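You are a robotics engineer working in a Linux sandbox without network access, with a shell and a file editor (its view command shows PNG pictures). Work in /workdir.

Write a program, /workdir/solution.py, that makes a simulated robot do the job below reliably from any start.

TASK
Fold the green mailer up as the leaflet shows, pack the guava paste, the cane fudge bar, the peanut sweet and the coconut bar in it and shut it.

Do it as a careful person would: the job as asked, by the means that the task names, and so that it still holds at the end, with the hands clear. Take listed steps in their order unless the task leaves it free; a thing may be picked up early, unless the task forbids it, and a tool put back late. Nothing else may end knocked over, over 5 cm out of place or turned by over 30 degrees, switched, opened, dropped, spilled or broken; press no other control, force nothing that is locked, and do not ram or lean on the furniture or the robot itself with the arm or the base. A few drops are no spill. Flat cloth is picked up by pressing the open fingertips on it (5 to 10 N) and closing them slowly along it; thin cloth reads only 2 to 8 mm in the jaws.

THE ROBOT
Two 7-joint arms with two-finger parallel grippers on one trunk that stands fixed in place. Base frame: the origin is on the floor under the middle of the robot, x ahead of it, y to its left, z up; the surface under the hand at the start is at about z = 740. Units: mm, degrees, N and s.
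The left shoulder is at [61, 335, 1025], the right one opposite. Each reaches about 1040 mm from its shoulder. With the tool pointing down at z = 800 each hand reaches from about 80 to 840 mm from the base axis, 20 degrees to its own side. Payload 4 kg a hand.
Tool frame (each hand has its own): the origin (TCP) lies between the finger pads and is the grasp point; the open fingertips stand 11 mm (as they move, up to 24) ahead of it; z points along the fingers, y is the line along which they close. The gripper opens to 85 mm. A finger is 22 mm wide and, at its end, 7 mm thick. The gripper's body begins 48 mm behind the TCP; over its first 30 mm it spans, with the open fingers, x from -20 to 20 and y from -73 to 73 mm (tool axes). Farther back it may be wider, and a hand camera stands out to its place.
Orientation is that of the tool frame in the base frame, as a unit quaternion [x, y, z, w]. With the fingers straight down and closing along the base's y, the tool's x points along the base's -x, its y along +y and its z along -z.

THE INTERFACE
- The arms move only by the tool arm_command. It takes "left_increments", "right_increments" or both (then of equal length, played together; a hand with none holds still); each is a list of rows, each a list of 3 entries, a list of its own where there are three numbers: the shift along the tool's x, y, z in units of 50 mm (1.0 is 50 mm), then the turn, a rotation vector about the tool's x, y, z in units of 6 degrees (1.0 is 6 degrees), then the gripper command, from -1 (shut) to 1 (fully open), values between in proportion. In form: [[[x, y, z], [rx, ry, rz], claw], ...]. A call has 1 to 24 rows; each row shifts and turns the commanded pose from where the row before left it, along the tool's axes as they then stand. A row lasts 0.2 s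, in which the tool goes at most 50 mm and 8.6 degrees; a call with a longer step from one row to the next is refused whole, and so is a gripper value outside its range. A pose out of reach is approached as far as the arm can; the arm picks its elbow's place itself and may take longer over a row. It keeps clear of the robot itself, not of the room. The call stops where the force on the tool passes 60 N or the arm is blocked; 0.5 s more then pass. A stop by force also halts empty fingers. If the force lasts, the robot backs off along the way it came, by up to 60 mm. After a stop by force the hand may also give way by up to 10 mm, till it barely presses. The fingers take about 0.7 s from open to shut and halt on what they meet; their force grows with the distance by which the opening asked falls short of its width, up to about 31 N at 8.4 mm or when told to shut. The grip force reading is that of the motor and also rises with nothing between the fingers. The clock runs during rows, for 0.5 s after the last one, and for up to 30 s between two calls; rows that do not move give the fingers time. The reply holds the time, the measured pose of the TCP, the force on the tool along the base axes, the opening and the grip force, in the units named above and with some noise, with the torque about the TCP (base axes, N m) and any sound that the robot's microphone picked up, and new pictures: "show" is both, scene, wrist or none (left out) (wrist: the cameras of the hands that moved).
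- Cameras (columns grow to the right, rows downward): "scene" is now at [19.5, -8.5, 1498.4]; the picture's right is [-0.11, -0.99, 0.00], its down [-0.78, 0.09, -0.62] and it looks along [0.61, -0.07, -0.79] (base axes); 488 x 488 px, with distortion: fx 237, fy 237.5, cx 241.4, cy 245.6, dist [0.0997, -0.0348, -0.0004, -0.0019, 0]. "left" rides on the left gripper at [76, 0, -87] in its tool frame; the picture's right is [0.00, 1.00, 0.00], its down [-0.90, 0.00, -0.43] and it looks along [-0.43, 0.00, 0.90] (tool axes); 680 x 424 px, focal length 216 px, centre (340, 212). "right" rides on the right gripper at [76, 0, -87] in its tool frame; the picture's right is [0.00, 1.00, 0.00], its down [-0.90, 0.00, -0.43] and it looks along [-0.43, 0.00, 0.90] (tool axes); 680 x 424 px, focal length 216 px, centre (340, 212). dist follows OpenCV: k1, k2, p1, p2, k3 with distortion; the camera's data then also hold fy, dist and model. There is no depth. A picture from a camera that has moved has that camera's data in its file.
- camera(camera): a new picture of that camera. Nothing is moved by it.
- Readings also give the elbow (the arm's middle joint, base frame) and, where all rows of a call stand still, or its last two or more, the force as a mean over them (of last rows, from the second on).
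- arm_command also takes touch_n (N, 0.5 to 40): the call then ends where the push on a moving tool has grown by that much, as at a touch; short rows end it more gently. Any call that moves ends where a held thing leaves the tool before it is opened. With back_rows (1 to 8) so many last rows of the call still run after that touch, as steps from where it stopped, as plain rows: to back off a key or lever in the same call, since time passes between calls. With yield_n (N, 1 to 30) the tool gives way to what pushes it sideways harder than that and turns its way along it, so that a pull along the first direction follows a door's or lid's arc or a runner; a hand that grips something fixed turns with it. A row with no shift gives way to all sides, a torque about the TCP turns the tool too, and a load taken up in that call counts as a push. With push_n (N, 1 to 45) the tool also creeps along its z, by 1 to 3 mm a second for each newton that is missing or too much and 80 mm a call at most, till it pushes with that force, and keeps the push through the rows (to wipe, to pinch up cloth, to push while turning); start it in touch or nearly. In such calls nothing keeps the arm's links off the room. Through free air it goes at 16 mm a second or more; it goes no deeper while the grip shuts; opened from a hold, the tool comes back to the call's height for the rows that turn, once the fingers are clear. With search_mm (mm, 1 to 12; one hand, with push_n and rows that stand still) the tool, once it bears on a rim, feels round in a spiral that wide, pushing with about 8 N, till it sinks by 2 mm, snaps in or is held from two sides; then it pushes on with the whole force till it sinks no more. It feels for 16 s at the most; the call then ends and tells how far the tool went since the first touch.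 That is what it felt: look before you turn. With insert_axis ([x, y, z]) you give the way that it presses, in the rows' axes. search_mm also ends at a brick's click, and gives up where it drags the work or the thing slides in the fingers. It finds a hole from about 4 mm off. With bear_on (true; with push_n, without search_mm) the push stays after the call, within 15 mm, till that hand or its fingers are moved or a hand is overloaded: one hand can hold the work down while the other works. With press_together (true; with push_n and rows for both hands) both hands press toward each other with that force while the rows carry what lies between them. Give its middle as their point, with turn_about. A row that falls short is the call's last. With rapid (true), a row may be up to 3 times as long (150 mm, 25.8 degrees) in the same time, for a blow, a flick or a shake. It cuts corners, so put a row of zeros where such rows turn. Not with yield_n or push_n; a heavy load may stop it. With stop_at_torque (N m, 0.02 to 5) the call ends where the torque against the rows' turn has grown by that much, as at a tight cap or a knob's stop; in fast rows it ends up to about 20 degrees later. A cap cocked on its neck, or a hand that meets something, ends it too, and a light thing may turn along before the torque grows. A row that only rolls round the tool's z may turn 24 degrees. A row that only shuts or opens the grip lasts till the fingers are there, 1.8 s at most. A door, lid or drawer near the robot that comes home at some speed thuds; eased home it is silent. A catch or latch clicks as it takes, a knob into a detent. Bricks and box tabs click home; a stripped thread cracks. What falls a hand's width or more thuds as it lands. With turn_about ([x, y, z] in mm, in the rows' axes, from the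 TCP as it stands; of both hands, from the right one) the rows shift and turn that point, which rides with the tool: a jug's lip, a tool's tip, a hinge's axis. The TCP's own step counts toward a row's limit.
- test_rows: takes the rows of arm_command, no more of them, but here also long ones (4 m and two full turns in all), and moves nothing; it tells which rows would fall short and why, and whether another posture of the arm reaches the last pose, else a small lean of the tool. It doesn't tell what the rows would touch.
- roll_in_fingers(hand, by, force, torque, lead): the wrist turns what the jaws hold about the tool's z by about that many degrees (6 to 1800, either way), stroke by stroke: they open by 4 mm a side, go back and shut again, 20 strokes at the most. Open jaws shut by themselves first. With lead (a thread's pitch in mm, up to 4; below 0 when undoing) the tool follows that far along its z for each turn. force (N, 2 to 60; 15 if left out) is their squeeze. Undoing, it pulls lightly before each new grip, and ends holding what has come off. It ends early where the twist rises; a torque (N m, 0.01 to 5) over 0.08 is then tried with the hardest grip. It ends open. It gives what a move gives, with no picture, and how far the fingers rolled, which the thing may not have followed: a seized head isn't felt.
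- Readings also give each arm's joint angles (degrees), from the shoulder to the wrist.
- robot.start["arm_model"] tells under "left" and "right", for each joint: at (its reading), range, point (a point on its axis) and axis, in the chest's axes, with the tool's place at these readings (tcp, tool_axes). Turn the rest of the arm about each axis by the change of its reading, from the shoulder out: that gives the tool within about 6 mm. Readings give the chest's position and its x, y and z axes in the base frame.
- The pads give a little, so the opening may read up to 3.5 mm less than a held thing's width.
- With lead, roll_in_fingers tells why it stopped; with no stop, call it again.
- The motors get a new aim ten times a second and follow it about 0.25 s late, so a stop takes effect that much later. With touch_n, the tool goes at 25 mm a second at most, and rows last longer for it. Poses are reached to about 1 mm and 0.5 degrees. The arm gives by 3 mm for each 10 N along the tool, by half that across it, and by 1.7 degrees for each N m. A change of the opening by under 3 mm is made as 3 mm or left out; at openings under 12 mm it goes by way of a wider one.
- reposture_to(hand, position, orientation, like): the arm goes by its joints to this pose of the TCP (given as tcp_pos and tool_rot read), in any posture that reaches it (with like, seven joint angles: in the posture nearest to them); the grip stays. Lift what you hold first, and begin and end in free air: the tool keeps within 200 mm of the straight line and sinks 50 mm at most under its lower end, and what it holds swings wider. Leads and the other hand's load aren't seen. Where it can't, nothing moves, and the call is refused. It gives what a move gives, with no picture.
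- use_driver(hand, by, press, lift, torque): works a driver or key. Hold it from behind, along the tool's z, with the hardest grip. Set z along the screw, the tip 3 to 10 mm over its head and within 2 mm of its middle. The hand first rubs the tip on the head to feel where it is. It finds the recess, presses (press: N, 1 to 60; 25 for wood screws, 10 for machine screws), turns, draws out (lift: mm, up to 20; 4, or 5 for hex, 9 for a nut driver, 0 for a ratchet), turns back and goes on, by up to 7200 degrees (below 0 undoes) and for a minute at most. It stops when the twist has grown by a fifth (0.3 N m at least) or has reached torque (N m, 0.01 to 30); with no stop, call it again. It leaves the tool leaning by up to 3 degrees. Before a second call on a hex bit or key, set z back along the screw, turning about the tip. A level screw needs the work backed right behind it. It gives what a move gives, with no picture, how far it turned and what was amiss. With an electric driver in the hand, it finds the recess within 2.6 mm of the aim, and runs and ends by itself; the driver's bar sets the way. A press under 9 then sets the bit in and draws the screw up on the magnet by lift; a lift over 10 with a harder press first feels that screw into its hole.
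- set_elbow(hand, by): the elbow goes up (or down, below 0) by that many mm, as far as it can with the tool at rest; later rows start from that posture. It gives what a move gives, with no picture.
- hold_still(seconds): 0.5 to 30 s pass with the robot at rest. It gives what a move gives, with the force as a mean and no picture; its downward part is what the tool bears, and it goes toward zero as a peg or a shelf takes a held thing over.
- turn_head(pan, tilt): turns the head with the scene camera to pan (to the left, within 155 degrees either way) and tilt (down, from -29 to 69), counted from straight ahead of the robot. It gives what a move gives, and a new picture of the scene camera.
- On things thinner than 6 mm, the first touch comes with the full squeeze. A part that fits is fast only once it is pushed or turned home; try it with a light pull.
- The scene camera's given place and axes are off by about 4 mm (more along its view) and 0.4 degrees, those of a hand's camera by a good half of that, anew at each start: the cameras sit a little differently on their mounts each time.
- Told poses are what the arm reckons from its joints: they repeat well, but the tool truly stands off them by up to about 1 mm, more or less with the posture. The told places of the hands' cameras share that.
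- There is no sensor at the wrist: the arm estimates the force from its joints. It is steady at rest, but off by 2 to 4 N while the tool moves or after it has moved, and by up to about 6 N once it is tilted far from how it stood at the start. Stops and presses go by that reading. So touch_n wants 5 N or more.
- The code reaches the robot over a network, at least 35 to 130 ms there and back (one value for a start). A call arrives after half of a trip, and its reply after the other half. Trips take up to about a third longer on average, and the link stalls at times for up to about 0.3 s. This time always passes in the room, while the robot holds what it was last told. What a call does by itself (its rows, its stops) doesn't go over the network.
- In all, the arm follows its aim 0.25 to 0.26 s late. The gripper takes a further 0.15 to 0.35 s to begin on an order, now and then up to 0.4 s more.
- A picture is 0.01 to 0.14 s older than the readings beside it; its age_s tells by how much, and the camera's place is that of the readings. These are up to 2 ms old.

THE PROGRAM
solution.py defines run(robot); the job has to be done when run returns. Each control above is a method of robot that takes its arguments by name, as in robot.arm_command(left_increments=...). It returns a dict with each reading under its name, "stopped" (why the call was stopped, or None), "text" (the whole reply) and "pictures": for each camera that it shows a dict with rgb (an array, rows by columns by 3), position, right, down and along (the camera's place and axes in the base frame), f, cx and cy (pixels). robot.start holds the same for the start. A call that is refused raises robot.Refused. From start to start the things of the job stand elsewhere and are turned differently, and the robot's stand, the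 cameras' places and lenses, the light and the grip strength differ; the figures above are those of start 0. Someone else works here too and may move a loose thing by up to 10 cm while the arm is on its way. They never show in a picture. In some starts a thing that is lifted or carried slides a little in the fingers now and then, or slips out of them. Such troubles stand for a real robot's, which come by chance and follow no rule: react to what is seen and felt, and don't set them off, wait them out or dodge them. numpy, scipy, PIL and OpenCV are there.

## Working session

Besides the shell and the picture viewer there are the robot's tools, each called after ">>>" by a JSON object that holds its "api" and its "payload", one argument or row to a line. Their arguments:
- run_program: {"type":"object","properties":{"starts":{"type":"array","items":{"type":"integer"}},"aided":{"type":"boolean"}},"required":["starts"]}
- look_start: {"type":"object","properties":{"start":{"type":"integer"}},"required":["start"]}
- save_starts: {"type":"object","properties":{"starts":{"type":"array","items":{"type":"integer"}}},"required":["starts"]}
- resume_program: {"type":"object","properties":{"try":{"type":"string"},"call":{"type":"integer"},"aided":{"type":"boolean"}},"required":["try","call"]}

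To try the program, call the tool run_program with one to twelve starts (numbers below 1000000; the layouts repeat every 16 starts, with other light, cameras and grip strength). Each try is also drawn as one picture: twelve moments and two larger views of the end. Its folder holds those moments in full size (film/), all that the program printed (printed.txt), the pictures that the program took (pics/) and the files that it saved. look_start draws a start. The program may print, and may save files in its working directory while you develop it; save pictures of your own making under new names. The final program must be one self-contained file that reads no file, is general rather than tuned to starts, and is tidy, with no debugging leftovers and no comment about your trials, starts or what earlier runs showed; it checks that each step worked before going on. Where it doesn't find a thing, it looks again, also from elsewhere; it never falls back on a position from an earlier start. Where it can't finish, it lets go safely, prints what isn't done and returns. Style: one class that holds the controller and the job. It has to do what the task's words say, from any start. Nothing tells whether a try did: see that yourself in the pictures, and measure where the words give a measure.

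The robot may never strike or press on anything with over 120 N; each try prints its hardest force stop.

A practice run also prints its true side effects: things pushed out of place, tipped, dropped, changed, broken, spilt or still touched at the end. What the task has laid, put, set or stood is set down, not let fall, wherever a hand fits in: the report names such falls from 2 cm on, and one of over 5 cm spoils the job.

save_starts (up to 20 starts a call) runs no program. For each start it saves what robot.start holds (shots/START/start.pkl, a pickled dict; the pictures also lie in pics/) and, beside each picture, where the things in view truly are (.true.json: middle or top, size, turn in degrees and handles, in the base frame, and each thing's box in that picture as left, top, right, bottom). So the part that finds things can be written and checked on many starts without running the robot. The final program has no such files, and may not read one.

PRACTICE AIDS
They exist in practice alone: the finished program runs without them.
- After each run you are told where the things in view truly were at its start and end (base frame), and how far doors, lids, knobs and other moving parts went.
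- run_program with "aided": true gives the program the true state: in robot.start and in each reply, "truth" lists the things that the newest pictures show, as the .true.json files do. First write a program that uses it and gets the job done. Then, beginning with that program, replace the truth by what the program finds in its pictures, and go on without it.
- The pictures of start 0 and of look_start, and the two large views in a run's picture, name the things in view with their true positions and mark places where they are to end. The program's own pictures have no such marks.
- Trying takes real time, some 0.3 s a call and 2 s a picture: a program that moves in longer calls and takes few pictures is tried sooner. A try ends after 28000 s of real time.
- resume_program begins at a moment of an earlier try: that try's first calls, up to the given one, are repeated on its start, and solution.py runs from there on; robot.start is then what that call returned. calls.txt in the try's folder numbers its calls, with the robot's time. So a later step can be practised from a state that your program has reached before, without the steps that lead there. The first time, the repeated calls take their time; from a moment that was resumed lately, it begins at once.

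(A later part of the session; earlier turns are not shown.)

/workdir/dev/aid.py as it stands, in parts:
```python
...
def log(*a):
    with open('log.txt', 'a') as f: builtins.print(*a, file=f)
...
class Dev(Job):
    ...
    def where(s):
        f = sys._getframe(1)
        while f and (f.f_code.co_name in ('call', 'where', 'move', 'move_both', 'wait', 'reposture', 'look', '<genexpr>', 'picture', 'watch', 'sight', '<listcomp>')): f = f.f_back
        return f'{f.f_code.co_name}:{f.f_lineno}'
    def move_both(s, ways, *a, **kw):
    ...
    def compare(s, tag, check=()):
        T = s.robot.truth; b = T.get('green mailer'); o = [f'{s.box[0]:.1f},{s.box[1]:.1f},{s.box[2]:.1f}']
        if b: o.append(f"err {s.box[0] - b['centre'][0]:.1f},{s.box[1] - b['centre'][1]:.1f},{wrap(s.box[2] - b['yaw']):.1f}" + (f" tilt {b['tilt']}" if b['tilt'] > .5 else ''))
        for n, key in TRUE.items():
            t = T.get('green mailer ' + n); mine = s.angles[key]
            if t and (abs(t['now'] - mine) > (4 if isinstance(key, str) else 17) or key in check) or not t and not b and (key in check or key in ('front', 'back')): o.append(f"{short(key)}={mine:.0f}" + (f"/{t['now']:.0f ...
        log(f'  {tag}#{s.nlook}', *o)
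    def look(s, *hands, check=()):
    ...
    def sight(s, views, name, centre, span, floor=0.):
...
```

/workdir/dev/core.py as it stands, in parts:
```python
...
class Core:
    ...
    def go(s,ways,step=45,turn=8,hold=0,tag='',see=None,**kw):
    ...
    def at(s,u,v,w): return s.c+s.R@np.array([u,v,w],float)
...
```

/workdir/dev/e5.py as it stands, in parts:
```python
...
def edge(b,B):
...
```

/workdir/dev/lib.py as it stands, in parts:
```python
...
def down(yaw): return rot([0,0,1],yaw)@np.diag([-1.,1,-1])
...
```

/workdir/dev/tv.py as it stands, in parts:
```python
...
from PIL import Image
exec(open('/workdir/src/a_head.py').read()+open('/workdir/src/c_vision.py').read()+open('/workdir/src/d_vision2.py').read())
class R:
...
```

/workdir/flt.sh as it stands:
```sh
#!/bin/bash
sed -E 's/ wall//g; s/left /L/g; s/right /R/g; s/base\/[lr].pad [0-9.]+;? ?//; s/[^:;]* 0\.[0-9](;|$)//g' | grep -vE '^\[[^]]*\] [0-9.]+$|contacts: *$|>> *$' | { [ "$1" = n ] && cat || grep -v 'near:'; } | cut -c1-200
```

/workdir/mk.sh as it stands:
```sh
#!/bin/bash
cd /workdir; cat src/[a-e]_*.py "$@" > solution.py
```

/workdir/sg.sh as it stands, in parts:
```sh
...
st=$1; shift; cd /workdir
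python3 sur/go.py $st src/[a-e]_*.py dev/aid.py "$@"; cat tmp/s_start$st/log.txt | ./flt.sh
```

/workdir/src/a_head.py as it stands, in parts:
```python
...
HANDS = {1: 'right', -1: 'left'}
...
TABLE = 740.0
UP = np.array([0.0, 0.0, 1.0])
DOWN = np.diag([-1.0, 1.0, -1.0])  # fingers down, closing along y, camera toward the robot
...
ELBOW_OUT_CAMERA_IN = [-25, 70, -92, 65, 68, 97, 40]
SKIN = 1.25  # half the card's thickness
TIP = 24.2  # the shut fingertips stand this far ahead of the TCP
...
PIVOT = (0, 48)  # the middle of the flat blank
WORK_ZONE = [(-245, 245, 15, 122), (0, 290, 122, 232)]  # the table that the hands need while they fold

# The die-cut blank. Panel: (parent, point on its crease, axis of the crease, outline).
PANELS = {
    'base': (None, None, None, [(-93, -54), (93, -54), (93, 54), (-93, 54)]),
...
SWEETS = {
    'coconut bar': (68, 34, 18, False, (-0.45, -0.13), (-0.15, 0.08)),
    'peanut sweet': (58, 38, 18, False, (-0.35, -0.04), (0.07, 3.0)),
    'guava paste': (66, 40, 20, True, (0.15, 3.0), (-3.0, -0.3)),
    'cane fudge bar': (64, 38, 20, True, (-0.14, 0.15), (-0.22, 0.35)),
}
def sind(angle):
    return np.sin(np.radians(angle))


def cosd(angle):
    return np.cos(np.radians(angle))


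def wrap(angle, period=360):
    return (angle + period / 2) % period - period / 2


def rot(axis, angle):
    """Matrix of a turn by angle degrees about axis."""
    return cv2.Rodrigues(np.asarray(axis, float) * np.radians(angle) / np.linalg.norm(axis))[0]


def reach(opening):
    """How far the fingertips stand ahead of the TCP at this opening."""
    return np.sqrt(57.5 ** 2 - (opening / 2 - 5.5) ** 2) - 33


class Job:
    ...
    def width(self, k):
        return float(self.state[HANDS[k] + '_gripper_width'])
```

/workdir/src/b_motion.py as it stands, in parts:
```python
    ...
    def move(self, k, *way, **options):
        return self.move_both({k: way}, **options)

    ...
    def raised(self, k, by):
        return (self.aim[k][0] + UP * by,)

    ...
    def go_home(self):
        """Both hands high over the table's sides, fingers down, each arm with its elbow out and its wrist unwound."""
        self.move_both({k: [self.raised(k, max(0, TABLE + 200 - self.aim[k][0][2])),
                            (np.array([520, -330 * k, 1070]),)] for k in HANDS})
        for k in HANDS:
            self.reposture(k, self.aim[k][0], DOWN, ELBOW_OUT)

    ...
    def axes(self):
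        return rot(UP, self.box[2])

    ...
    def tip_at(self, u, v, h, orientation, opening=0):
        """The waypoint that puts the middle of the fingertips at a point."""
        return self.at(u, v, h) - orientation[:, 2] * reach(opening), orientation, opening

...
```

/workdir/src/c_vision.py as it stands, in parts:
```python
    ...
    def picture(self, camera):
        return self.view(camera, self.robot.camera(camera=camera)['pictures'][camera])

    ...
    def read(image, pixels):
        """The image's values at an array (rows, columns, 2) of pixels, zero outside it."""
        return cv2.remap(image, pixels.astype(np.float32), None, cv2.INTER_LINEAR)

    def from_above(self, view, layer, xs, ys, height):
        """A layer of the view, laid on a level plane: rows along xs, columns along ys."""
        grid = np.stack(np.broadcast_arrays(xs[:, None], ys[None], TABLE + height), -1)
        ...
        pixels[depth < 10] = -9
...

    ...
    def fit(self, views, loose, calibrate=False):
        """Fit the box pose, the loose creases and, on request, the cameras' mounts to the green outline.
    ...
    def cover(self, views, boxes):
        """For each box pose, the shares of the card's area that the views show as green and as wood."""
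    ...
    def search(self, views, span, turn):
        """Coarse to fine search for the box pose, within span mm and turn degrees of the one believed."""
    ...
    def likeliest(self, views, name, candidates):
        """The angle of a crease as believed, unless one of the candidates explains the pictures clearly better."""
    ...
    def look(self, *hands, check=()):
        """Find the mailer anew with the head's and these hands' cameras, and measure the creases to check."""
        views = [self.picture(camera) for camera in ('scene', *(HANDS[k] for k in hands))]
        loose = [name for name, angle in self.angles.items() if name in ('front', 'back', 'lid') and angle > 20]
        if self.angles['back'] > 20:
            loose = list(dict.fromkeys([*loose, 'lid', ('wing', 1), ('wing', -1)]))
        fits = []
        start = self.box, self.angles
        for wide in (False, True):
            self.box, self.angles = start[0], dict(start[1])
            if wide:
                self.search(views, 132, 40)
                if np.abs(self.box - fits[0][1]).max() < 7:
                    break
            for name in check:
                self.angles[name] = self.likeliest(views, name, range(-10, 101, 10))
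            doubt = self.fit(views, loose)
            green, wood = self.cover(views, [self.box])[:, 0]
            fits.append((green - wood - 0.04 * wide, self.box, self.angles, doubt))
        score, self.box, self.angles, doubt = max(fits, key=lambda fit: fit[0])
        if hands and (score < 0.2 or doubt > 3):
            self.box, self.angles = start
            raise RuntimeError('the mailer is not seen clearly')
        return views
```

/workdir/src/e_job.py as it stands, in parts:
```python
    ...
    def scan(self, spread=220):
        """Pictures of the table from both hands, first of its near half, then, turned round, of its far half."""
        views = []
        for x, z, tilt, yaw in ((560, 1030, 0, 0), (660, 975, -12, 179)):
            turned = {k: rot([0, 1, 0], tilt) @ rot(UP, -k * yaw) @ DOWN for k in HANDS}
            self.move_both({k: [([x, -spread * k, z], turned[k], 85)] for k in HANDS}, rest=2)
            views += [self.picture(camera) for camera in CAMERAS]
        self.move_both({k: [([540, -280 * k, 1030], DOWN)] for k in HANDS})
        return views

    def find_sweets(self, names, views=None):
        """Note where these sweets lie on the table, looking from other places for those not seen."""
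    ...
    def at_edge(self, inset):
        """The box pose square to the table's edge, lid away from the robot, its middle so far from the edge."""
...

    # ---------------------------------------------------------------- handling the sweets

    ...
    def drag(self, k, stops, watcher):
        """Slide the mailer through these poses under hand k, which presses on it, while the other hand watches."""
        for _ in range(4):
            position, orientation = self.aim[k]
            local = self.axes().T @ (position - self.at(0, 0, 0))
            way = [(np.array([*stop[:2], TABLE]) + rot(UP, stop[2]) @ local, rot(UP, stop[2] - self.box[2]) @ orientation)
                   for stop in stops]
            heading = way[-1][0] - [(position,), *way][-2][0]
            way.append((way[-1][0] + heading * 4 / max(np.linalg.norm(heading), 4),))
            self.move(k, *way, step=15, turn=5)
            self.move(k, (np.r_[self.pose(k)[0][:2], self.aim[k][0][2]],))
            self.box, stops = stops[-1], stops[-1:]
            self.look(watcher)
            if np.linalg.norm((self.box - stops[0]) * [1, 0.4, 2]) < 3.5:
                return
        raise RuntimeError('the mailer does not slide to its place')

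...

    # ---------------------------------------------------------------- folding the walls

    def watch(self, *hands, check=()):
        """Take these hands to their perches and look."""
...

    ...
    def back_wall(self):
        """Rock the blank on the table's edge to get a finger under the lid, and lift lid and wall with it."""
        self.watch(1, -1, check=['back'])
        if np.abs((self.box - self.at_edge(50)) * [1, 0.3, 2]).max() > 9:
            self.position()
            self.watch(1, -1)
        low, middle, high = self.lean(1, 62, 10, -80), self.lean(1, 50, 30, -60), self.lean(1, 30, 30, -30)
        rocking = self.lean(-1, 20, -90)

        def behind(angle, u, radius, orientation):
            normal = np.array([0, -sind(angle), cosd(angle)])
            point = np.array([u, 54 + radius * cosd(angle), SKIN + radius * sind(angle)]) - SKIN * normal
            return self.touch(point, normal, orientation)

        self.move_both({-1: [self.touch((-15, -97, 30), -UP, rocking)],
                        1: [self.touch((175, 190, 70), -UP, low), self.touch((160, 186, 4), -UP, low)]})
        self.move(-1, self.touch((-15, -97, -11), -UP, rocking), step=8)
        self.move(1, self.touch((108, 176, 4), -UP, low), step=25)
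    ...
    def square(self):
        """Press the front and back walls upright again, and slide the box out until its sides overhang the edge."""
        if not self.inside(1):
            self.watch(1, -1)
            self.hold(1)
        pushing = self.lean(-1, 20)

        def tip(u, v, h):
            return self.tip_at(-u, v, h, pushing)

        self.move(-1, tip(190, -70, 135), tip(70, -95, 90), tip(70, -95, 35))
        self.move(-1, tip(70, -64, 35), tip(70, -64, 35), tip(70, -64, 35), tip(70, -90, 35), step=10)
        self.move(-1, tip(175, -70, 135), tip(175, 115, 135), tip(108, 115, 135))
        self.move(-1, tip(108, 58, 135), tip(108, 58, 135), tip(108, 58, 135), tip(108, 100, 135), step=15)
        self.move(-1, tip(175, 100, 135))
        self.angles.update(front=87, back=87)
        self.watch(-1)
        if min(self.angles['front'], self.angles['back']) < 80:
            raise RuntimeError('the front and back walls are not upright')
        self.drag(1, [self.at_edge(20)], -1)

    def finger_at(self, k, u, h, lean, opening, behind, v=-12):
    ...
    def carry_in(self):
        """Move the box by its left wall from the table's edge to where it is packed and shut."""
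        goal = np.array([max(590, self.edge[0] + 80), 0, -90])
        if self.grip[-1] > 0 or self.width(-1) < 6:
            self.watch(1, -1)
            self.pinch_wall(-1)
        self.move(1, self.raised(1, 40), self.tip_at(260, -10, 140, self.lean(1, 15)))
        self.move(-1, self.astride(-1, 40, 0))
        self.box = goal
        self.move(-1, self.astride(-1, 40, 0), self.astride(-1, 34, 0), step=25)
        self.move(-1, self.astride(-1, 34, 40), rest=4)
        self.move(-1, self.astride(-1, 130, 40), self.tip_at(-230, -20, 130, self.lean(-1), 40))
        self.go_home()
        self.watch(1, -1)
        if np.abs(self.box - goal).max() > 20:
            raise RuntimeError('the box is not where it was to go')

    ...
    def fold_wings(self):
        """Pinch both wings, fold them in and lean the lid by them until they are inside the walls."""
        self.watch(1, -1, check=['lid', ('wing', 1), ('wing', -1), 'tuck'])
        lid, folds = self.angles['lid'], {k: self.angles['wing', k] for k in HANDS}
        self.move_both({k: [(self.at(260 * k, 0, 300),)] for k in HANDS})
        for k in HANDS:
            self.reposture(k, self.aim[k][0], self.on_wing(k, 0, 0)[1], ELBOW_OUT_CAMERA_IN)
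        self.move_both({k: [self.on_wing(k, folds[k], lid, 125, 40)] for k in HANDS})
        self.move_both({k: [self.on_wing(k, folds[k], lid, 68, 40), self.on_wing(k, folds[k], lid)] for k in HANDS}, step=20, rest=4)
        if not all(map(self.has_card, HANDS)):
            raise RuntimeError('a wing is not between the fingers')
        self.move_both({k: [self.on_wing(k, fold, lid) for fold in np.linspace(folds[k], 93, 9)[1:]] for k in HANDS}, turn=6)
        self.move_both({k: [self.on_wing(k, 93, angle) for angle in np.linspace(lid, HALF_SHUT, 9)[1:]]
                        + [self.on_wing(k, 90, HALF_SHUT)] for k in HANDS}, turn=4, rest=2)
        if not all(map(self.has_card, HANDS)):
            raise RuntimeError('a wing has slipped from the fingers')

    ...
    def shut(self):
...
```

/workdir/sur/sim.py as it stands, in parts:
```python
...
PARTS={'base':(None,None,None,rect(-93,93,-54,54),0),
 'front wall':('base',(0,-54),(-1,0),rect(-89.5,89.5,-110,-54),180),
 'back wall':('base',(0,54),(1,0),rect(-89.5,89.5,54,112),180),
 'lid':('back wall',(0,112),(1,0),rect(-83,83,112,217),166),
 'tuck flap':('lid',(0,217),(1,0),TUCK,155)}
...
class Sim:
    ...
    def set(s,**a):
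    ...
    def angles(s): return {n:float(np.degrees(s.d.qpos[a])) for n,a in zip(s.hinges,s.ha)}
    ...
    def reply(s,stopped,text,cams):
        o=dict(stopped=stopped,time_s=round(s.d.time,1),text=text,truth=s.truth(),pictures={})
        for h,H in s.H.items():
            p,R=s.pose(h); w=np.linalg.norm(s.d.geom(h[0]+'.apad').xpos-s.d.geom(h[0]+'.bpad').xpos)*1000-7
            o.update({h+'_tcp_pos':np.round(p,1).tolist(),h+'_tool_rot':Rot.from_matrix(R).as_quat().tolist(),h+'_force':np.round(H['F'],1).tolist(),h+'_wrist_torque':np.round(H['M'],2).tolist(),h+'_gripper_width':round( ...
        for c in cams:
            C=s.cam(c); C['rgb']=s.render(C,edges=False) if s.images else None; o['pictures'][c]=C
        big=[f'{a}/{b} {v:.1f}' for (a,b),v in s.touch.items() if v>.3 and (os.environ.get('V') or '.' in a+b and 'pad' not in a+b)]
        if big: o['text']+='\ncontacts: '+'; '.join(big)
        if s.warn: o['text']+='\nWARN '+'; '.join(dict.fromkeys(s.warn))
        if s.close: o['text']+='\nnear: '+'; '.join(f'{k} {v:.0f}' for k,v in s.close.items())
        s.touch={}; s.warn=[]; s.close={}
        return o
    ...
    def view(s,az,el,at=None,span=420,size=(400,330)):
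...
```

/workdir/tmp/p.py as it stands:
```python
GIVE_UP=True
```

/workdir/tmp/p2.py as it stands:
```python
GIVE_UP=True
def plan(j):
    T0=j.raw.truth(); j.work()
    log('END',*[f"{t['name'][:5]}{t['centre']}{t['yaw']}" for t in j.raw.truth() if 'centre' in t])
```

```bash
cd /workdir && grep -n "def " dev/steps.py dev/core.py | head -60; sed -n 1,45p dev/steps.py; for s in 7 9 14; do echo "--- $s"; awk '/== step 10/{p=1} p' tmp/s_start$s/log.txt | ./flt.sh | grep -B1 -A1 -E "contacts|WARN| F=" | head -20; done
```

```text
dev/steps.py:2:    def press(s,k,u,v,R,depth=18,above=30,**kw):
dev/steps.py:5:    def rise(s,k,by): return (s.cmd[k][0]+UP*by,)
dev/steps.py:6:    def slide(s,c,yaw,u=125):
dev/steps.py:15:    def back_wall(s):
dev/steps.py:23:        def arc(a,u,r,R): n=np.array([0,-sind(a),cosd(a)]); return s.touch(np.array([u,54+r*cosd(a),1.25+r*sind(a)])-1.25*n,n,R)
dev/steps.py:29:    def front_wall(s):
dev/steps.py:33:        def arc(a,r=44): n=np.array([0,sind(a),cosd(a)]); return s.touch(np.array([28,-54-r*cosd(a),1.25+r*sind(a)])-1.25*n,n,RR)
dev/steps.py:38:    def ear(s,k,e,wall=88,top=174):
dev/steps.py:41:        def arc(a):
dev/steps.py:50:    def square(s,k):
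dev/steps.py:55:    def hold(s,k,u=28,v=3):
dev/steps.py:58:    def clear(s,k):
dev/steps.py:60:    def tip(s,k,u,h,lean,w,off,v):
dev/steps.py:63:    def side(s,k,v=-12):
dev/steps.py:71:    def roll(s,k,v=-12,W=48):
dev/steps.py:79:    def seat(s,k):
dev/steps.py:84:    def wall(s,k,h,w): return s.at(89.5*k,-8,h+24),s.lean(k),w
dev/steps.py:85:    def pinch(s,k,h=35):
dev/steps.py:87:    def carry(s,k,c,yaw=-90,dh=0):
dev/steps.py:92:    def find(s,name,k):
dev/steps.py:96:    def pack(s,name,k,grip=3):
dev/steps.py:100:        def P(c,Q,h,w): R=Q@tilt; return np.r_[c[:2],TABLE+h+2]-R[:,2]*reach+Q[:,0]*3,R,w
dev/steps.py:108:    def lid(s,th):
dev/steps.py:110:    def frame(s,x,z): return s.R@np.column_stack([x,np.cross(z,x),z])
dev/steps.py:111:    def park(s):
dev/steps.py:113:    def wing(s,k,b,th,t=68,w=0):
dev/steps.py:116:    def wings(s,top=56):
dev/steps.py:123:    def unwing(s,k,th):
dev/steps.py:125:    def brace(s,th,back=0,up=0):
dev/steps.py:128:    def tuck(s,th=56,top=95):
dev/steps.py:129:        def P(a,u=66,w=0):
dev/steps.py:140:    def corner(s,point,n,R):
dev/steps.py:142:    def shut(s,th=56):
dev/steps.py:144:        def A(th,a,r=45):
dev/core.py:6:def log(*a):
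dev/core.py:8:def unit(v):
dev/core.py:10:def rot(axis,deg): return Rot.from_rotvec(unit(axis)*np.radians(deg)).as_matrix()
dev/core.py:11:def sind(a): return np.sin(np.radians(a))
dev/core.py:12:def cosd(a): return np.cos(np.radians(a))
dev/core.py:15:    def __init__(s,robot):
dev/core.py:18:    def keep(s):
dev/core.py:20:    def resume(s,d):
dev/core.py:23:    def width(s,k): return min(85.,float(s.last[HAND[k]+'_gripper_width']))
dev/core.py:24:    def pose(s,k): return np.array(s.last[HAND[k]+'_tcp_pos'],float),Rot.from_quat(s.last[HAND[k]+'_tool_rot']).as_matrix()
dev/core.py:25:    def track(s,k,way,step,turn):
dev/core.py:35:    def row(s,k,q,Q,g):
dev/core.py:38:    def go(s,ways,step=45,turn=8,hold=0,tag='',see=None,**kw):
dev/core.py:57:    def mv(s,k,*way,**kw): return s.go({k:way},**kw)
dev/core.py:58:    def posture(s,k,p,R,like):
dev/core.py:60:    def wait(s,t): s.last=s.r.hold_still(seconds=t); s.keep()
dev/core.py:61:    def notes(s):
dev/core.py:64:    def report(s,tag,ks):
dev/core.py:71:    def truth(s,L=None):
dev/core.py:79:    def place(s,c,yaw): s.c=np.array([c[0],c[1],TABLE]); s.R=rot(UP,yaw)
dev/core.py:80:    def look(s,cam='scene'):
dev/core.py:85:    def snap(s,tag='',*views,**k):
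dev/core.py:87:    def at(s,u,v,w): return s.c+s.R@np.array([u,v,w],float)
dev/core.py:88:    def lean(s,k,tilt=0,toward=0,yaw=0):
dev/core.py:92:    def touch(s,point,into,R,opening=0):
dev/core.py:97:def tip_reach(w): return np.sqrt(57.5**2-(w/2-5.5)**2)-33.
class Job(Core):
    def press(s,k,u,v,R,depth=18,above=30,**kw):
        s.mv(k,s.touch((u,v,above),-UP,R),s.touch((u,v,8),-UP,R),tag='to hold')
        s.mv(k,s.touch((u,v,2.5-depth),-UP,R),step=10,tag='hold',**kw)
    def rise(s,k,by): return (s.cmd[k][0]+UP*by,)
    def slide(s,c,yaw,u=125):
        R={k:s.lean(k,0,0,0) for k in HAND}
        two=lambda w:{k:[(s.at(u*k,10,w+24.2),R[k],0)] for k in HAND}
        s.go(two(25),tag='over'); s.go(two(-6),step=12,tag='press')
        for i in range(4):
            d=np.r_[c,TABLE]-s.c; a=yaw-np.degrees(np.arctan2(s.R[1,0],s.R[0,0]))
            if np.linalg.norm(d)<4 and abs(a)<1.5: break
            Q=rot(UP,a*1.1); s.go({k:[(s.c+d*1.1+Q@(s.cmd[k][0]-s.c),)] for k in HAND},step=15,tag='slide',see='scene'); s.place(s.true['centre'],s.true['yaw'])
        s.go({k:[s.rise(k,50)] for k in HAND},tag='up')
    def back_wall(s):
        RL=s.lean(-1,20,-90); RR=s.lean(1,62,10,-80); R2=s.lean(1,50,30,-60); R3=s.lean(1,30,30,-30)
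        s.go({-1:[s.touch((-15,-97,30),-UP,RL)],1:[s.touch((175,190,70),-UP,RR),s.touch((160,186,4),-UP,RR)]},tag='a')
        s.mv(-1,s.touch((-15,-97,-11),-UP,RL),step=8,tag='seesaw',see='both')
        s.mv(1,s.touch((108,176,4),-UP,RR),step=25,tag='under')
        RH=s.lean(-1,57,-75,15)
        s.mv(-1,s.touch((-15,-97,30),-UP,RL),step=15,tag='let down!')
        s.press(-1,-42,-20,RH,above=40); s.look(); s.snap('held',(0,3))
        def arc(a,u,r,R): n=np.array([0,-sind(a),cosd(a)]); return s.touch(np.array([u,54+r*cosd(a),1.25+r*sind(a)])-1.25*n,n,R)
        s.mv(1,*[arc(a,105,128,RR) for a in(20,35,50)],step=15,tag='50',see='wrist')
        s.mv(1,arc(65,108,128,RR),arc(80,108,126,RR),arc(95,108,122,R2),step=20,tag='95',see='wrist'); s.snap('95')
        s.mv(1,arc(105,85,100,R2),arc(115,60,70,R3),arc(122,45,50,R3),arc(130,45,46,R3),arc(145,45,46,R3),arc(159,45,46,R3),step=15,tag='140',see='both'); s.snap('140',(90,3))
        s.wait(16)
        s.mv(1,arc(120,45,46,R3),arc(100,70,46,R2),arc(85,125,50,R2),arc(70,175,60,R2),step=20,tag='off',see='both')
    def front_wall(s):
        RH=s.lean(-1,40,-5,0); RR=s.lean(1,35,-90,0)
        s.go({-1:[s.rise(-1,25),s.touch((-40,-10,40),-UP,s.lean(-1,35,-30)),s.touch((-50,17,30),-UP,RH)],1:[s.touch((230,40,110),-UP,s.lean(1,30,0)),s.touch((150,-80,110),-UP,s.lean(1,10,-90)),s.touch((28,-135,40),-UP,RR)]},tag='a')
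        s.press(-1,-50,17,RH); s.look()
        def arc(a,r=44): n=np.array([0,sind(a),cosd(a)]); return s.touch(np.array([28,-54-r*cosd(a),1.25+r*sind(a)])-1.25*n,n,RR)
        P=lambda v,w:(s.at(28,v,w)-RR@[-11,0,24.2],RR)
        s.mv(1,P(-122,0),P(-100,-28),step=20,tag='below'); s.mv(1,P(-92,-28),P(-92,14),*[arc(a) for a in range(45,136,15)],arc(147),arc(157),step=12,tag='140',see='both'); s.snap('front',(0,3))
        s.wait(16)
        s.mv(1,*[arc(a) for a in(120,100,80,60)],step=20,tag='off',see='both')
    def ear(s,k,e,wall=88,top=174):
        """Ear on side k at end e (-1 front, 1 back)."""
        up=np.array([0,e*cosd(wall),sind(wall)]); inn=np.array([0,-e*sind(wall),cosd(wall)]); out=np.array([k,0,0.])
        def arc(a):
            d=out*cosd(a)+inn*sind(a); n=inn*cosd(a)-out*sind(a); I=lambda *y:np.interp(a,[0,60,100,160],y)
            R=s.lean(k,I(50,45,35,28),I(12,0,-20,-45)) if e>0 else s.lean(k,I(21,25,25,22),I(-70,-25,0,20))
            return s.touch(np.array([89.5*k,54*e,1.25])+up*I(12,16,16,11)+d*I(38,38,38,36)-1.25*n,n,R)
        a0=arc(-36); s.mv(k,(a0[0]+s.R@[k*70*(e>0),0,75],*a0[1:]),(a0[0]+s.R@[k*45*(e>0),0,8],),a0,tag='to ear')
--- 7
[take:623] 292.0 L w=38.1/11N
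    >> contacts: l.coupler/Llid wing 1.5; l.coupler/lid 5.2; l.driver/tuck flap 2.5
[pack_sweet:674] 295.3 L w=38.1/11N
    >> contacts: l.coupler/Llid wing 1.5; l.coupler/lid 1.7; l.palm/Llid wing 3.1
[pack_sweet:675] 296.2 L w=38.1/11N
    >> contacts: l.palm/Llid wing 1.0
[pack_sweet:676] 297.1 L w=38.1/11N
--
== step 11 shutting the lid call 216 t=301.0
    >> contacts: lid/r.back 1.3
  look fold_wings#14 565.7,-138.0,-148.5 err 16.4,53.7,-88.4 tilt 3.1 lid=15/-3 tuck=0/-0 Rwin=41/-0 Lwin=60/-0
    >> WARN LUNREACHED 49mm 10deg
!! Trouble in shutting the lid: no posture
--- 9
[take:609] 250.6 R w=65.8/-9N
    >> contacts: r.cam/Rlid wing 10.3
[take:621] 251.7 R w=65.8/-9N
    >> contacts: r.cam/Rlid wing 1.0; r.vis/Rlid wing 1.5
[take:621] 252.6 R w=65.8/-9N
    >> contacts: r.vis/Rlid wing 1.2
[take:622] 254.5 R w=38.1/11N
[take:623] 255.6 R w=38.1/11N
    >> contacts: r.palm/Rlid wing 1.5; lid/r.coupler 2.4; r.driver/tuck flap 2.5
[pack_sweet:674] 258.7 R w=38.1/11N
    >> contacts: r.coupler/Rlid wing 1.4;
[pack_sweet:675] 259.8 R w=38.1/11N
--
[take:623] 272.1 L w=40.0/11N
    >> contacts: l.back/Louter 1.2
[pack_sweet:674] 276.0 L w=40.0/11N
[pack_sweet:675] 276.9 L w=40.0/11N
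    >> contacts: l.follower/lid 2.7
[pack_sweet:676] 277.8 L w=40.0/11N
    >> contacts: l.follower/lid 2.8
--- 14
[take:609] 285.0 L w=65.8/-9N
    >> contacts: l.cam/Llid wing 24.4
[take:621] 286.1 L e=-0,1,13 F=-1,2,22 a=4 w=65.8/-9N
    >> contacts: l.cam/Llid wing 56.0
[take:621] 287.0 L e=-4,8,30 F=-10,20,51 a=11 w=65.8/-9N
    >> contacts: l.cam/Llid wing 51.1
[take:622] 288.9 L e=-1,1,7 F=-3,2,12 w=41.5/8N
    >> contacts: l.cam/Llid wing 1.4
[take:623] 290.0 L w=32.3/-8N
--
  look fold_wings#14 562.4,-173.4,-112.8 err 7.7,10.3,-25.9 back=81/85 lid=2/-34 tuck=0/-0 Rwin=89/-0 Lwin=20/-0
    >> WARN Lj4 limit; LUNREACHED 3mm 1deg
[fold_wings:1055] 333.6 R w=37.3/-8N L w=37.3/-8N
    >> WARN Lj4 limit
!! Trouble in shutting the lid: a wing is not between the fingers
```

```bash
cd /workdir && python3 - <<'E'
p='src/e_job.py'; s=open(p).read()
a=s.index("    # ---------------------------------------------------------------- handling the sweets")
b=s.index("    # ---------------------------------------------------------------- folding the walls")
new='''    def station(self):
        """The box pose at which it is packed and shut."""
        return np.array([max(590, self.edge[0] + 80), 0, -90])

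    def off(self, pose):
        """How far (mm) the box is from a pose; along the table's edge counts less."""
        return np.linalg.norm(np.r_[self.box[:2] - pose[:2], wrap(self.box[2] - pose[2])] * [1, 0.4, 2])

    # ---------------------------------------------------------------- handling the sweets

    @staticmethod
    def grasp(pose, lean, height, size, opening=None):
        """The waypoint whose fingertips, once closed to size, stand so high over the table at pose (x, y, yaw)."""
        level = rot(UP, pose[2]) @ DOWN
        orientation = level @ rot([0, 1, 0], -lean)
        tip = np.array([*pose[:2], TABLE + height + 11 * sind(abs(lean))]) + 3 * level[:, 0]
        return tip - orientation[:, 2] * reach(size), orientation, opening

    def possible(self, k, name, pose, lean, size, box):
        """Whether hand k reaches a grasp, clear of the other sweets and of the open box (a pose, or None)."""
        position, orientation, _ = self.grasp(pose, lean, 3, size)
        if np.linalg.norm(position - WRIST * orientation[:, 2] - SHOULDER * [1, -k, 1]) > ARM:
            return False
        fingers = [(x, side * (min(85, size + 30) / 2 + 5), 14, 8) for x in (-6, 6) for side in (1, -1)]
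        balls = np.array(HAND_SHAPE + fingers)
        centres = position + balls[:, :3] @ orientation.T - [0, 0, TABLE]
        blocks = [(other, (0, 0, 0), np.array(SWEETS[key][:3]) * [0.5, 0.5, 1])
                  for key, other in self.sweets.items() if key != name and other is not None]
        blocks += [(box, *block) for block in OPEN_BOX if box is not None]
        for place, middle, half in blocks:
            local = (centres - [*place[:2], 0]) @ rot(UP, place[2]) - middle
            if (np.linalg.norm(np.maximum(np.abs(local) - half, 0), axis=1) < balls[:, 3]).any():
                return False
        return True

    def plan_grasp(self, name, pose, box, to_pack=True):
        """Hand, turn from the sweet's length, lean and width of a grasp, or None. To pack, it is across the width."""
        k = 1 if pose[1] < (0 if box is None else box[1]) else -1
        leans, turns, yaws = ((12,), (0, 180), (-165, 20)) if to_pack else (
            (12, -12, 24, -24, 34, -34), (0, 180, 90, 270), (-255, 10))
        for lean in leans:
            for turn in turns:
                size, yaw = SWEETS[name][turn % 180 == 0], (k * (pose[2] + turn) - yaws[0]) % 360 + yaws[0]
                if yaw <= yaws[1] and self.possible(k, name, (*pose[:2], k * yaw), lean, size, box):
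                    return k, k * yaw - pose[2], lean, size
        return None

    def lane(self, k, x, y):
        """The nearest place to x, y at which hand k may turn as it likes beside the open box."""
        middle = self.box[1] if self.angles['outer', k] else 0
        return np.array([x, middle - k * max(255, k * (middle - y))])

    def travel(self, k, start, goal, lean, height, size, opening=None, **options):
        """Go along the lane beside the box from one grasp (x, y, yaw) to another, turning on the way."""
        ends = [np.r_[self.lane(k, *pose[:2]), pose[2]] for pose in (start, goal)]
        poses = [(*ends[0][:2], start[2]), *np.linspace(*ends, 4)[1:], goal]
        return self.move(k, *[self.grasp(pose, lean, height, size, opening) for pose in poses], **options)

    def heading(self, k):
        """The hand's place and its yaw, counted the way that its wrist is free to turn."""
        position, orientation = self.aim[k]
        yaw = np.degrees(np.arctan2(-orientation[0, 1], orientation[1, 1]))
        return np.r_[position[:2], k * ((k * yaw + 290) % 360 - 290)]

    def take(self, name, plan):
        """Pick a sweet up, looking at it on the way down. Returns whether the hand has it."""
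        k, turn, lean, size = plan
        opening, pose = min(85, size + 30), self.sweets[name]

        def over(height, opening=None):
            return self.grasp(pose + [0, 0, turn], lean, height, size, opening)

        def hover(distance):
            position, orientation, _ = over(3)
            return position - orientation[:, 2] * distance, orientation, opening

        self.move(k, self.raised(k, max(0, TABLE + 120 - self.aim[k][0][2])))
        above = np.r_[pose[:2] + hover(110)[0][:2] - hover(0)[0][:2], pose[2] + turn]
        self.travel(k, self.heading(k), above, lean, 110 * cosd(lean), size, opening, rest=1)
        for distance in (40, 0):
            seen = self.sight([self.picture(HANDS[k])], name, pose[:2], (130, 130))
            change = None if seen is None else np.r_[seen[:2] - pose[:2], wrap(seen[2] - pose[2], 180)]
            if seen is None or np.abs(change).max() > 15:
                self.sweets[name] = seen
                self.move(k, hover(110))
                return False
            pose = pose + change
            self.move(k, hover(distance), step=25, rest=1)
        self.sweets[name] = None
        self.move(k, *[over(3, size + 6)] * 3, over(3, size - 3), rest=4)
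        if abs(self.width(k) - size) < 4 and self.move(k, over(32), step=10, rest=1, loaded=True):
            if self.width(k) > size - 2.4:
                return True
        self.release(k, size + 20)
        return False

    def release(self, k, opening):
        self.move(k, (None, None, min(85, opening)), rest=3)
        self.move(k, self.raised(k, max(20, TABLE + 125 - self.aim[k][0][2])), step=25, rest=1)

    def shift_sweet(self, name, keep_off, box):
        """Set a sweet down on the nearest bare spot from which it can be packed, clear of the points to keep off."""
        start = self.sweets[name]
        plan = self.plan_grasp(name, start, box, to_pack=False)
        if plan is None:
            raise RuntimeError(f'the {name} is out of reach')
        k, turn, lean, size = plan
        xs, ys = np.arange(self.edge[0], 780, 10), -k * np.arange(210.0, 540, 10)
        bare = np.max([self.from_above(view, 'wood', xs, ys, 0) for view in self.table_views], 0) > 0.5
        bare |= np.hypot(xs[:, None] - start[0], ys - start[1]) < 70
        bare = cv2.erode(bare.astype(np.uint8), np.ones((9, 9)), borderValue=0)
        keep_off = np.vstack([keep_off, *[self.zone([(-35, 35, -30, 30)], pose) for other, pose in self.sweets.items()
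                                          if other != name and pose is not None]])
        places = sorted((np.array([xs[i], ys[j], start[2]]) for i, j in np.argwhere(bare)),
                        key=lambda place: np.linalg.norm(place - start))
        for place in places:
            if (np.linalg.norm(keep_off - place[:2], axis=1).min() > 55
                    and self.possible(k, name, place + [0, 0, turn], lean, size, box)
                    and all(self.plan_grasp(name, place + [12, 12 * k, yaw], self.station() if box is None else box)
                            for yaw in (-6, 6))):
                break
        else:
            raise RuntimeError(f'there is no free place for the {name}')
        if self.take(name, plan):
            goal = place + [0, 0, turn]
            if (self.travel(k, self.heading(k), goal, lean, 32, size, step=25, loaded=True)
                    and self.move(k, self.grasp(goal, lean, 3, size), step=8, loaded=True)):
                self.sweets[name] = place
            self.release(k, size + 16)

    def pack_sweet(self, name, plan):
        """Put a sweet in the box, across it. The first two lie on the floor and the others on them."""
        k, _, lean, size = plan
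        u = (-29, 27, -31, 30)[len(self.packed)]
        floor = 2 * SKIN + (SWEETS[self.packed[-2]][2] if len(self.packed) > 1 else 0)

        def place(u, v):
            return np.r_[self.at(u, v, 0)[:2], self.box[2] + 90]

        def carry(u, v, height, step):
            return self.move(k, self.grasp(place(u, v), lean, height, size), step=step, loaded=True)

        if not self.take(name, plan):
            return
        carried = self.travel(k, self.heading(k), place(255 * k, -20), lean, 32, size, step=30, loaded=True)
        if carried:
            self.look(-k)
        carried = (carried and carry(150 * k, -20, 32, 30) and carry(140 * k, -15, 72, 30) and carry(u, 2, 72, 30)
                   and carry(u, 2, floor + 17, 20) and carry(u, 2, floor + 3, 6))
        self.release(k, size + 7)
        inside = self.sight([self.picture(HANDS[k])], name, self.box[:2], (40, 75), floor)
        self.move(k, self.grasp(place(255 * k, -20), lean, 120, size))
        if carried or inside is not None:
            self.packed.append(name)

    def pack(self):
        for name in SWEETS:
            for _ in range(7):
                if name in self.packed:
                    break
                if self.sweets[name] is None:
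                    self.find_sweets([name])
                k = 1 if self.sweets[name][1] < self.box[1] else -1
                self.move(-k, self.raised(-k, max(0, TABLE + 130 - self.aim[-k][0][2])))
                self.travel(-k, self.heading(-k), np.r_[self.at(-255 * k, 0, 0)[:2], 0], 0, 135, 0)
                self.watch(-k)
                plan = self.plan_grasp(name, self.sweets[name], self.box)
                if plan is None:
                    self.shift_sweet(name, self.zone([(-170, 170, -150, 330)], self.box), self.box)
                else:
                    self.pack_sweet(name, plan)
            if name not in self.packed:
                raise RuntimeError(f'the {name} is not in the box')

    # ---------------------------------------------------------------- bringing the blank to the table's edge

    @staticmethod
    def zone(rectangles, pose):
        """Points of the table all over these rectangles (u from, u to, v from, v to) at a pose."""
        points = [(u, v) for u0, u1, v0, v1 in rectangles
                  for u in np.linspace(u0, u1, 25) for v in np.linspace(v0, v1, 25)]
        return points @ rot(UP, pose[2])[:2, :2].T + pose[:2]

    def route(self, goal):
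        """Poses through which the blank slides. A wide turn is made where little of it hangs over the edge."""
        turn = wrap(goal[2] - self.box[2])
        yaws = self.box[2] + np.linspace(0, turn, int(abs(turn) / 12) + 2)
        turning = [np.r_[[self.edge[0] + 175, 0] - rot(UP, yaw)[:2, :2] @ PIVOT, yaw] for yaw in yaws]
        return [self.box, *(turning if abs(turn) > 40 else []), np.r_[goal[:2], yaws[-1]]]

    def clear_way(self, stops):
        """Shift the sweets that are in the way of the blank or the hands, or awkward to take once the box stands."""
        poses = [pose for a, b in zip(stops, stops[1:]) for pose in np.linspace(a, b, 8)]
        swept = np.vstack([self.rim[1][::2, :2] @ rot(UP, pose[2])[:2, :2].T + pose[:2] for pose in poses])
        keep_off = np.vstack([swept, self.zone(WORK_ZONE, stops[-1])])
        shifted = False
        for name, (length, width, *_) in SWEETS.items():
            for _ in range(5):
                if self.sweets[name] is None:
                    self.find_sweets([name])
                pose = self.sweets[name]
                local = np.abs((keep_off - pose[:2]) @ rot(UP, pose[2])[:2, :2])
                in_the_way = (local < [length / 2 + 8, width / 2 + 8]).all(1).any()
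                if not in_the_way and self.plan_grasp(name, pose, self.station()):
                    break
                self.shift_sweet(name, keep_off, None)
                shifted = True
            else:
                raise RuntimeError(f'the {name} stays in the way')
        return shifted

    def drag(self, hands, stops):
        """Slide the mailer through these poses under the hands that press on it, allowing for the arms' give."""
        ways = {}
        for k in hands:
            local = self.axes().T @ (self.aim[k][0] - self.at(0, 0, 0))
            points = [np.array([*stop[:2], TABLE]) + rot(UP, stop[2]) @ local for stop in (self.box, *stops)]
            heading = points[-1] - points[-2]
            ways[k] = [*points[1:], points[-1] + heading * 4 / max(np.linalg.norm(heading), 4)]
        legs = np.max([np.linalg.norm(np.diff([self.aim[k][0], *way], axis=0), axis=1) for k, way in ways.items()], 0)
        self.move_both({k: [(point,) for a, b, leg in zip([self.aim[k][0], *way], way, legs)
                            for point in np.linspace(a, b, int(leg / 15) + 2)[1:]] for k, way in ways.items()})
        self.move_both({k: [(np.r_[self.pose(k)[0][:2], self.aim[k][0][2]],)] for k in hands})
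        self.box = stops[-1]

    def position(self):
        """Slide the blank under both hands' fingertips to where its front wall overhangs the table's edge."""
        goal = self.at_edge(50)
        for _ in range(12):
            for k in HANDS:
                self.move(k, self.raised(k, max(0, TABLE + 120 - self.aim[k][0][2])))
                if abs(self.heading(k)[2]) > 90:
                    self.travel(k, self.heading(k), [540, -280 * k, 0], 0, 130, 0)
            self.move_both({k: [([self.edge[0] + 150, -215 * k, 930], rot([1, 0, 0], 15 * k) @ DOWN, 0)]
                            for k in HANDS}, rest=1)
            self.look(1, -1)
            stops = self.route(goal)
            if self.clear_way(stops):
                continue
            if self.off(goal) < 3.5:
                return self.go_home()
            middle = stops[-1][2]
            if len(stops) > 2:
                stops = [stop for stop in stops[:-1] if abs(stop[2] - stops[0][2]) < 62]
                middle = (stops[0][2] + stops[-1][2]) / 2
            tips = {k: rot(UP, -middle)[:2, :2] @ [0, -105 * k] + [0, 10] for k in HANDS}
            self.move_both({k: [self.tip_at(*tips[k], 60, DOWN), self.tip_at(*tips[k], 12, DOWN)] for k in HANDS})
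            self.move_both({k: [self.tip_at(*tips[k], -6, DOWN)] for k in HANDS}, step=8)
            self.look(1, -1)
            if self.off(stops[0]) < 8:
                self.drag(HANDS, stops[1:])
            self.move_both({k: [self.raised(k, 20), self.raised(k, 125)] for k in HANDS})
        raise RuntimeError('the mailer does not slide to its place')

'''
s=s[:a]+new+s[b:]
s=s.replace("if np.abs((self.box - self.at_edge(50)) * [1, 0.3, 2]).max() > 9:","if self.off(self.at_edge(50)) > 9:")
s=s.replace("""        self.drag(1, [self.at_edge(20)], -1)
""","""        for _ in range(4):
            self.drag([1], [np.r_[self.at_edge(20)[0], self.box[1:]]])
            self.look(-1)
            if abs(self.box[0] - self.at_edge(20)[0]) < 3.5:
                return
        raise RuntimeError("the box does not slide to the table's edge")
""")
s=s.replace("""        goal = np.array([max(590, self.edge[0] + 80), 0, -90])
""","""        goal = self.station()
""").replace("if np.abs(self.box - goal).max() > 20:","if self.off(goal) > 20:")
s=s.replace("""        self.watch(1, -1, check=['lid', ('wing', 1), ('wing', -1), 'tuck'])
        lid, folds""","""        self.watch(1, -1)
        if self.off(self.station()) > 20:
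            self.carry_in()
        self.look(1, -1, check=['lid', ('wing', 1), ('wing', -1), 'tuck'])
        lid, folds""")
open(p,'w').write(s)

p='src/a_head.py'; s=open(p).read()
s=s.replace("""SKIN = 1.25""","""SHOULDER = np.array([61, 335, 1025])
WRIST = 310  # from the TCP back to the wrist
ARM = 695  # from the shoulder to the wrist, nearly stretched
SKIN = 1.25""")
s=s.replace("""
# The die-cut blank.""","""
# The hand as balls (x, y, z, radius) in its tool frame, and the open box as blocks (middle, half size).
HAND_SHAPE = [(0, 0, -100, 55), (0, 0, -170, 58), (0, 0, -245, 58), (0, 0, -320, 60), (78, 0, -98, 34), (-42, 0, -100, 28),
              *[(x, side * y, z, radius) for side in (1, -1)
                for x, y, z, radius in ((58, 25, -158, 42), (0, 50, -66, 36), (0, 48, -28, 28))]]
OPEN_BOX = [((0, 0, 0), (97, 60, 60)), ((0, 55, 0), (131, 15, 160)), ((0, 55, 0), (80, 22, 218))]

# The die-cut blank.""")
open(p,'w').write(s)

p='src/c_vision.py'; s=open(p).read()
a=s.index("        fits = []\n"); b=s.index("        return views\n",a)
s=s[:a]+'''        start, fits = (self.box, self.angles), []
        for turn in (0, 40, 180):
            self.box, self.angles = start[0], dict(start[1])
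            if turn:
                self.search(views, 132, turn)
            if not fits or self.off(fits[0][2]) > 7:
                for name in check:
                    self.angles[name] = self.likeliest(views, name, range(-10, 101, 10))
                doubt = self.fit(views, loose)
                green, wood = self.cover(views, [self.box])[:, 0]
                clear = doubt < 3 and green > 0.2 and wood < 0.12 * green
                fits.append((clear, green - wood - 0.04 * bool(turn), self.box, self.angles))
            clear, _, self.box, self.angles = max(fits, key=lambda fit: fit[:2])
            if clear and turn:
                return views
        self.box, self.angles = start
        raise RuntimeError('the mailer is not seen clearly')
'''+s[b+len("        return views\n"):]
s=s.replace("""            if clear and turn:
                return views""","""            if clear and turn:
                return""")
open(p,'w').write(s)

p='dev/aid.py'; s=open(p).read()
s=s.replace("""        log(f'  {tag}#{s.nlook}', *o)""","""        if s.shots: o.append('gw %.2f,%.3f' % tuple(s.cover([s.view(*x) for x in s.shots], [s.box])[:, 0]))
        log(f'  {tag}#{s.nlook}', *o)""")
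s=s.replace("'watch', 'sight',","'watch', 'sight', 'travel', 'carry',")
open(p,'w').write(s)
p='sur/sim.py'; s=open(p).read()
s=s.replace("""            o.update({h+'_tcp_pos'""","""            if H['g']<.3 and w<2.8 and sum(1 for x in'ab' if any(h[0]+'.'+x+'pad' in n and set(n)&set(PARTS) for n in[(s.m.geom(c.geom1).name,s.m.geom(c.geom2).name) for c in s.d.contact]))==2 and s.d.actuator_force[h=='right' and 1 or 0]>3 and w>.4: w=2.8
            o.update({h+'_tcp_pos'""")
open(p,'w').write(s)
E
cat > sa.sh <<'E'
#!/bin/bash
# sa.sh starts... : surrogate runs, two at a time, with a short report
cd /workdir; export OMP_NUM_THREADS=1
echo "$@" | tr ' ' '\n' | xargs -P2 -I{} sh -c 'python3 sur/go.py {} src/[a-e]_*.py dev/aid.py ${X:-tmp/p2.py} > tmp/o{}.txt 2>&1'
for s in "$@"; do echo "--- $s: $(cat tmp/o$s.txt | tail -3 | tr '\n' ' ' | cut -c1-200) shifts: $(awk '/== step 10/{printf "| "} /\[shift_sweet/{n++; if(n%2) printf "s "}' tmp/s_start$s/log.txt) $(grep -o 'step 2.*' tmp/s_start$s/log.txt | grep -o 't=.*')"; grep -hE 'UNREACH|arms |near table|Trace' tmp/s_start$s/log.txt | sort | uniq -c | head -4;  awk '/== step (0|1|10) /{p=1} /== step (2|11) /{p=0} p' tmp/s_start$s/log.txt | ./flt.sh | grep contacts | head -4; done
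E
chmod +x sa.sh; ./sa.sh 0 6 12 7 9 14 11 5
```

```text
--- 0: The mailer is folded, packed and shut. real 92  shifts: s |  t=69.4
--- 6: The mailer is folded, packed and shut. real 97  shifts: s |  t=79.2
--- 12: The mailer is folded, packed and shut. real 102  shifts: s s |  t=101.2
--- 7: The mailer is folded, packed and shut. real 91  shifts: s s |  t=68.4
--- 9: The mailer is folded, packed and shut. real 96  shifts: s s |  t=72.8
--- 14: The mailer is folded, packed and shut. real 93  shifts: s s |  t=65.6
--- 11: The mailer is folded, packed and shut. real 91  shifts: s s s |  t=95.4
      1     >> WARN left j4 limit; left UNREACHED 2mm 0deg
--- 5: The mailer is folded, packed and shut. real 89  shifts: s s |  t=80.5
```

```bash
cd /workdir && ./mk.sh dev/aid.py tmp/p.py && python3 -c "import solution"
```

```text
Traceback (most recent call last):
  File "<string>", line 1, in <module>
    import solution
  File "/workdir/solution.py", line 1232, in <module>
    START = int(os.getcwd().split('start')[-1].split('_')[0])
ValueError: invalid literal for int() with base 10: '/workdir'
```

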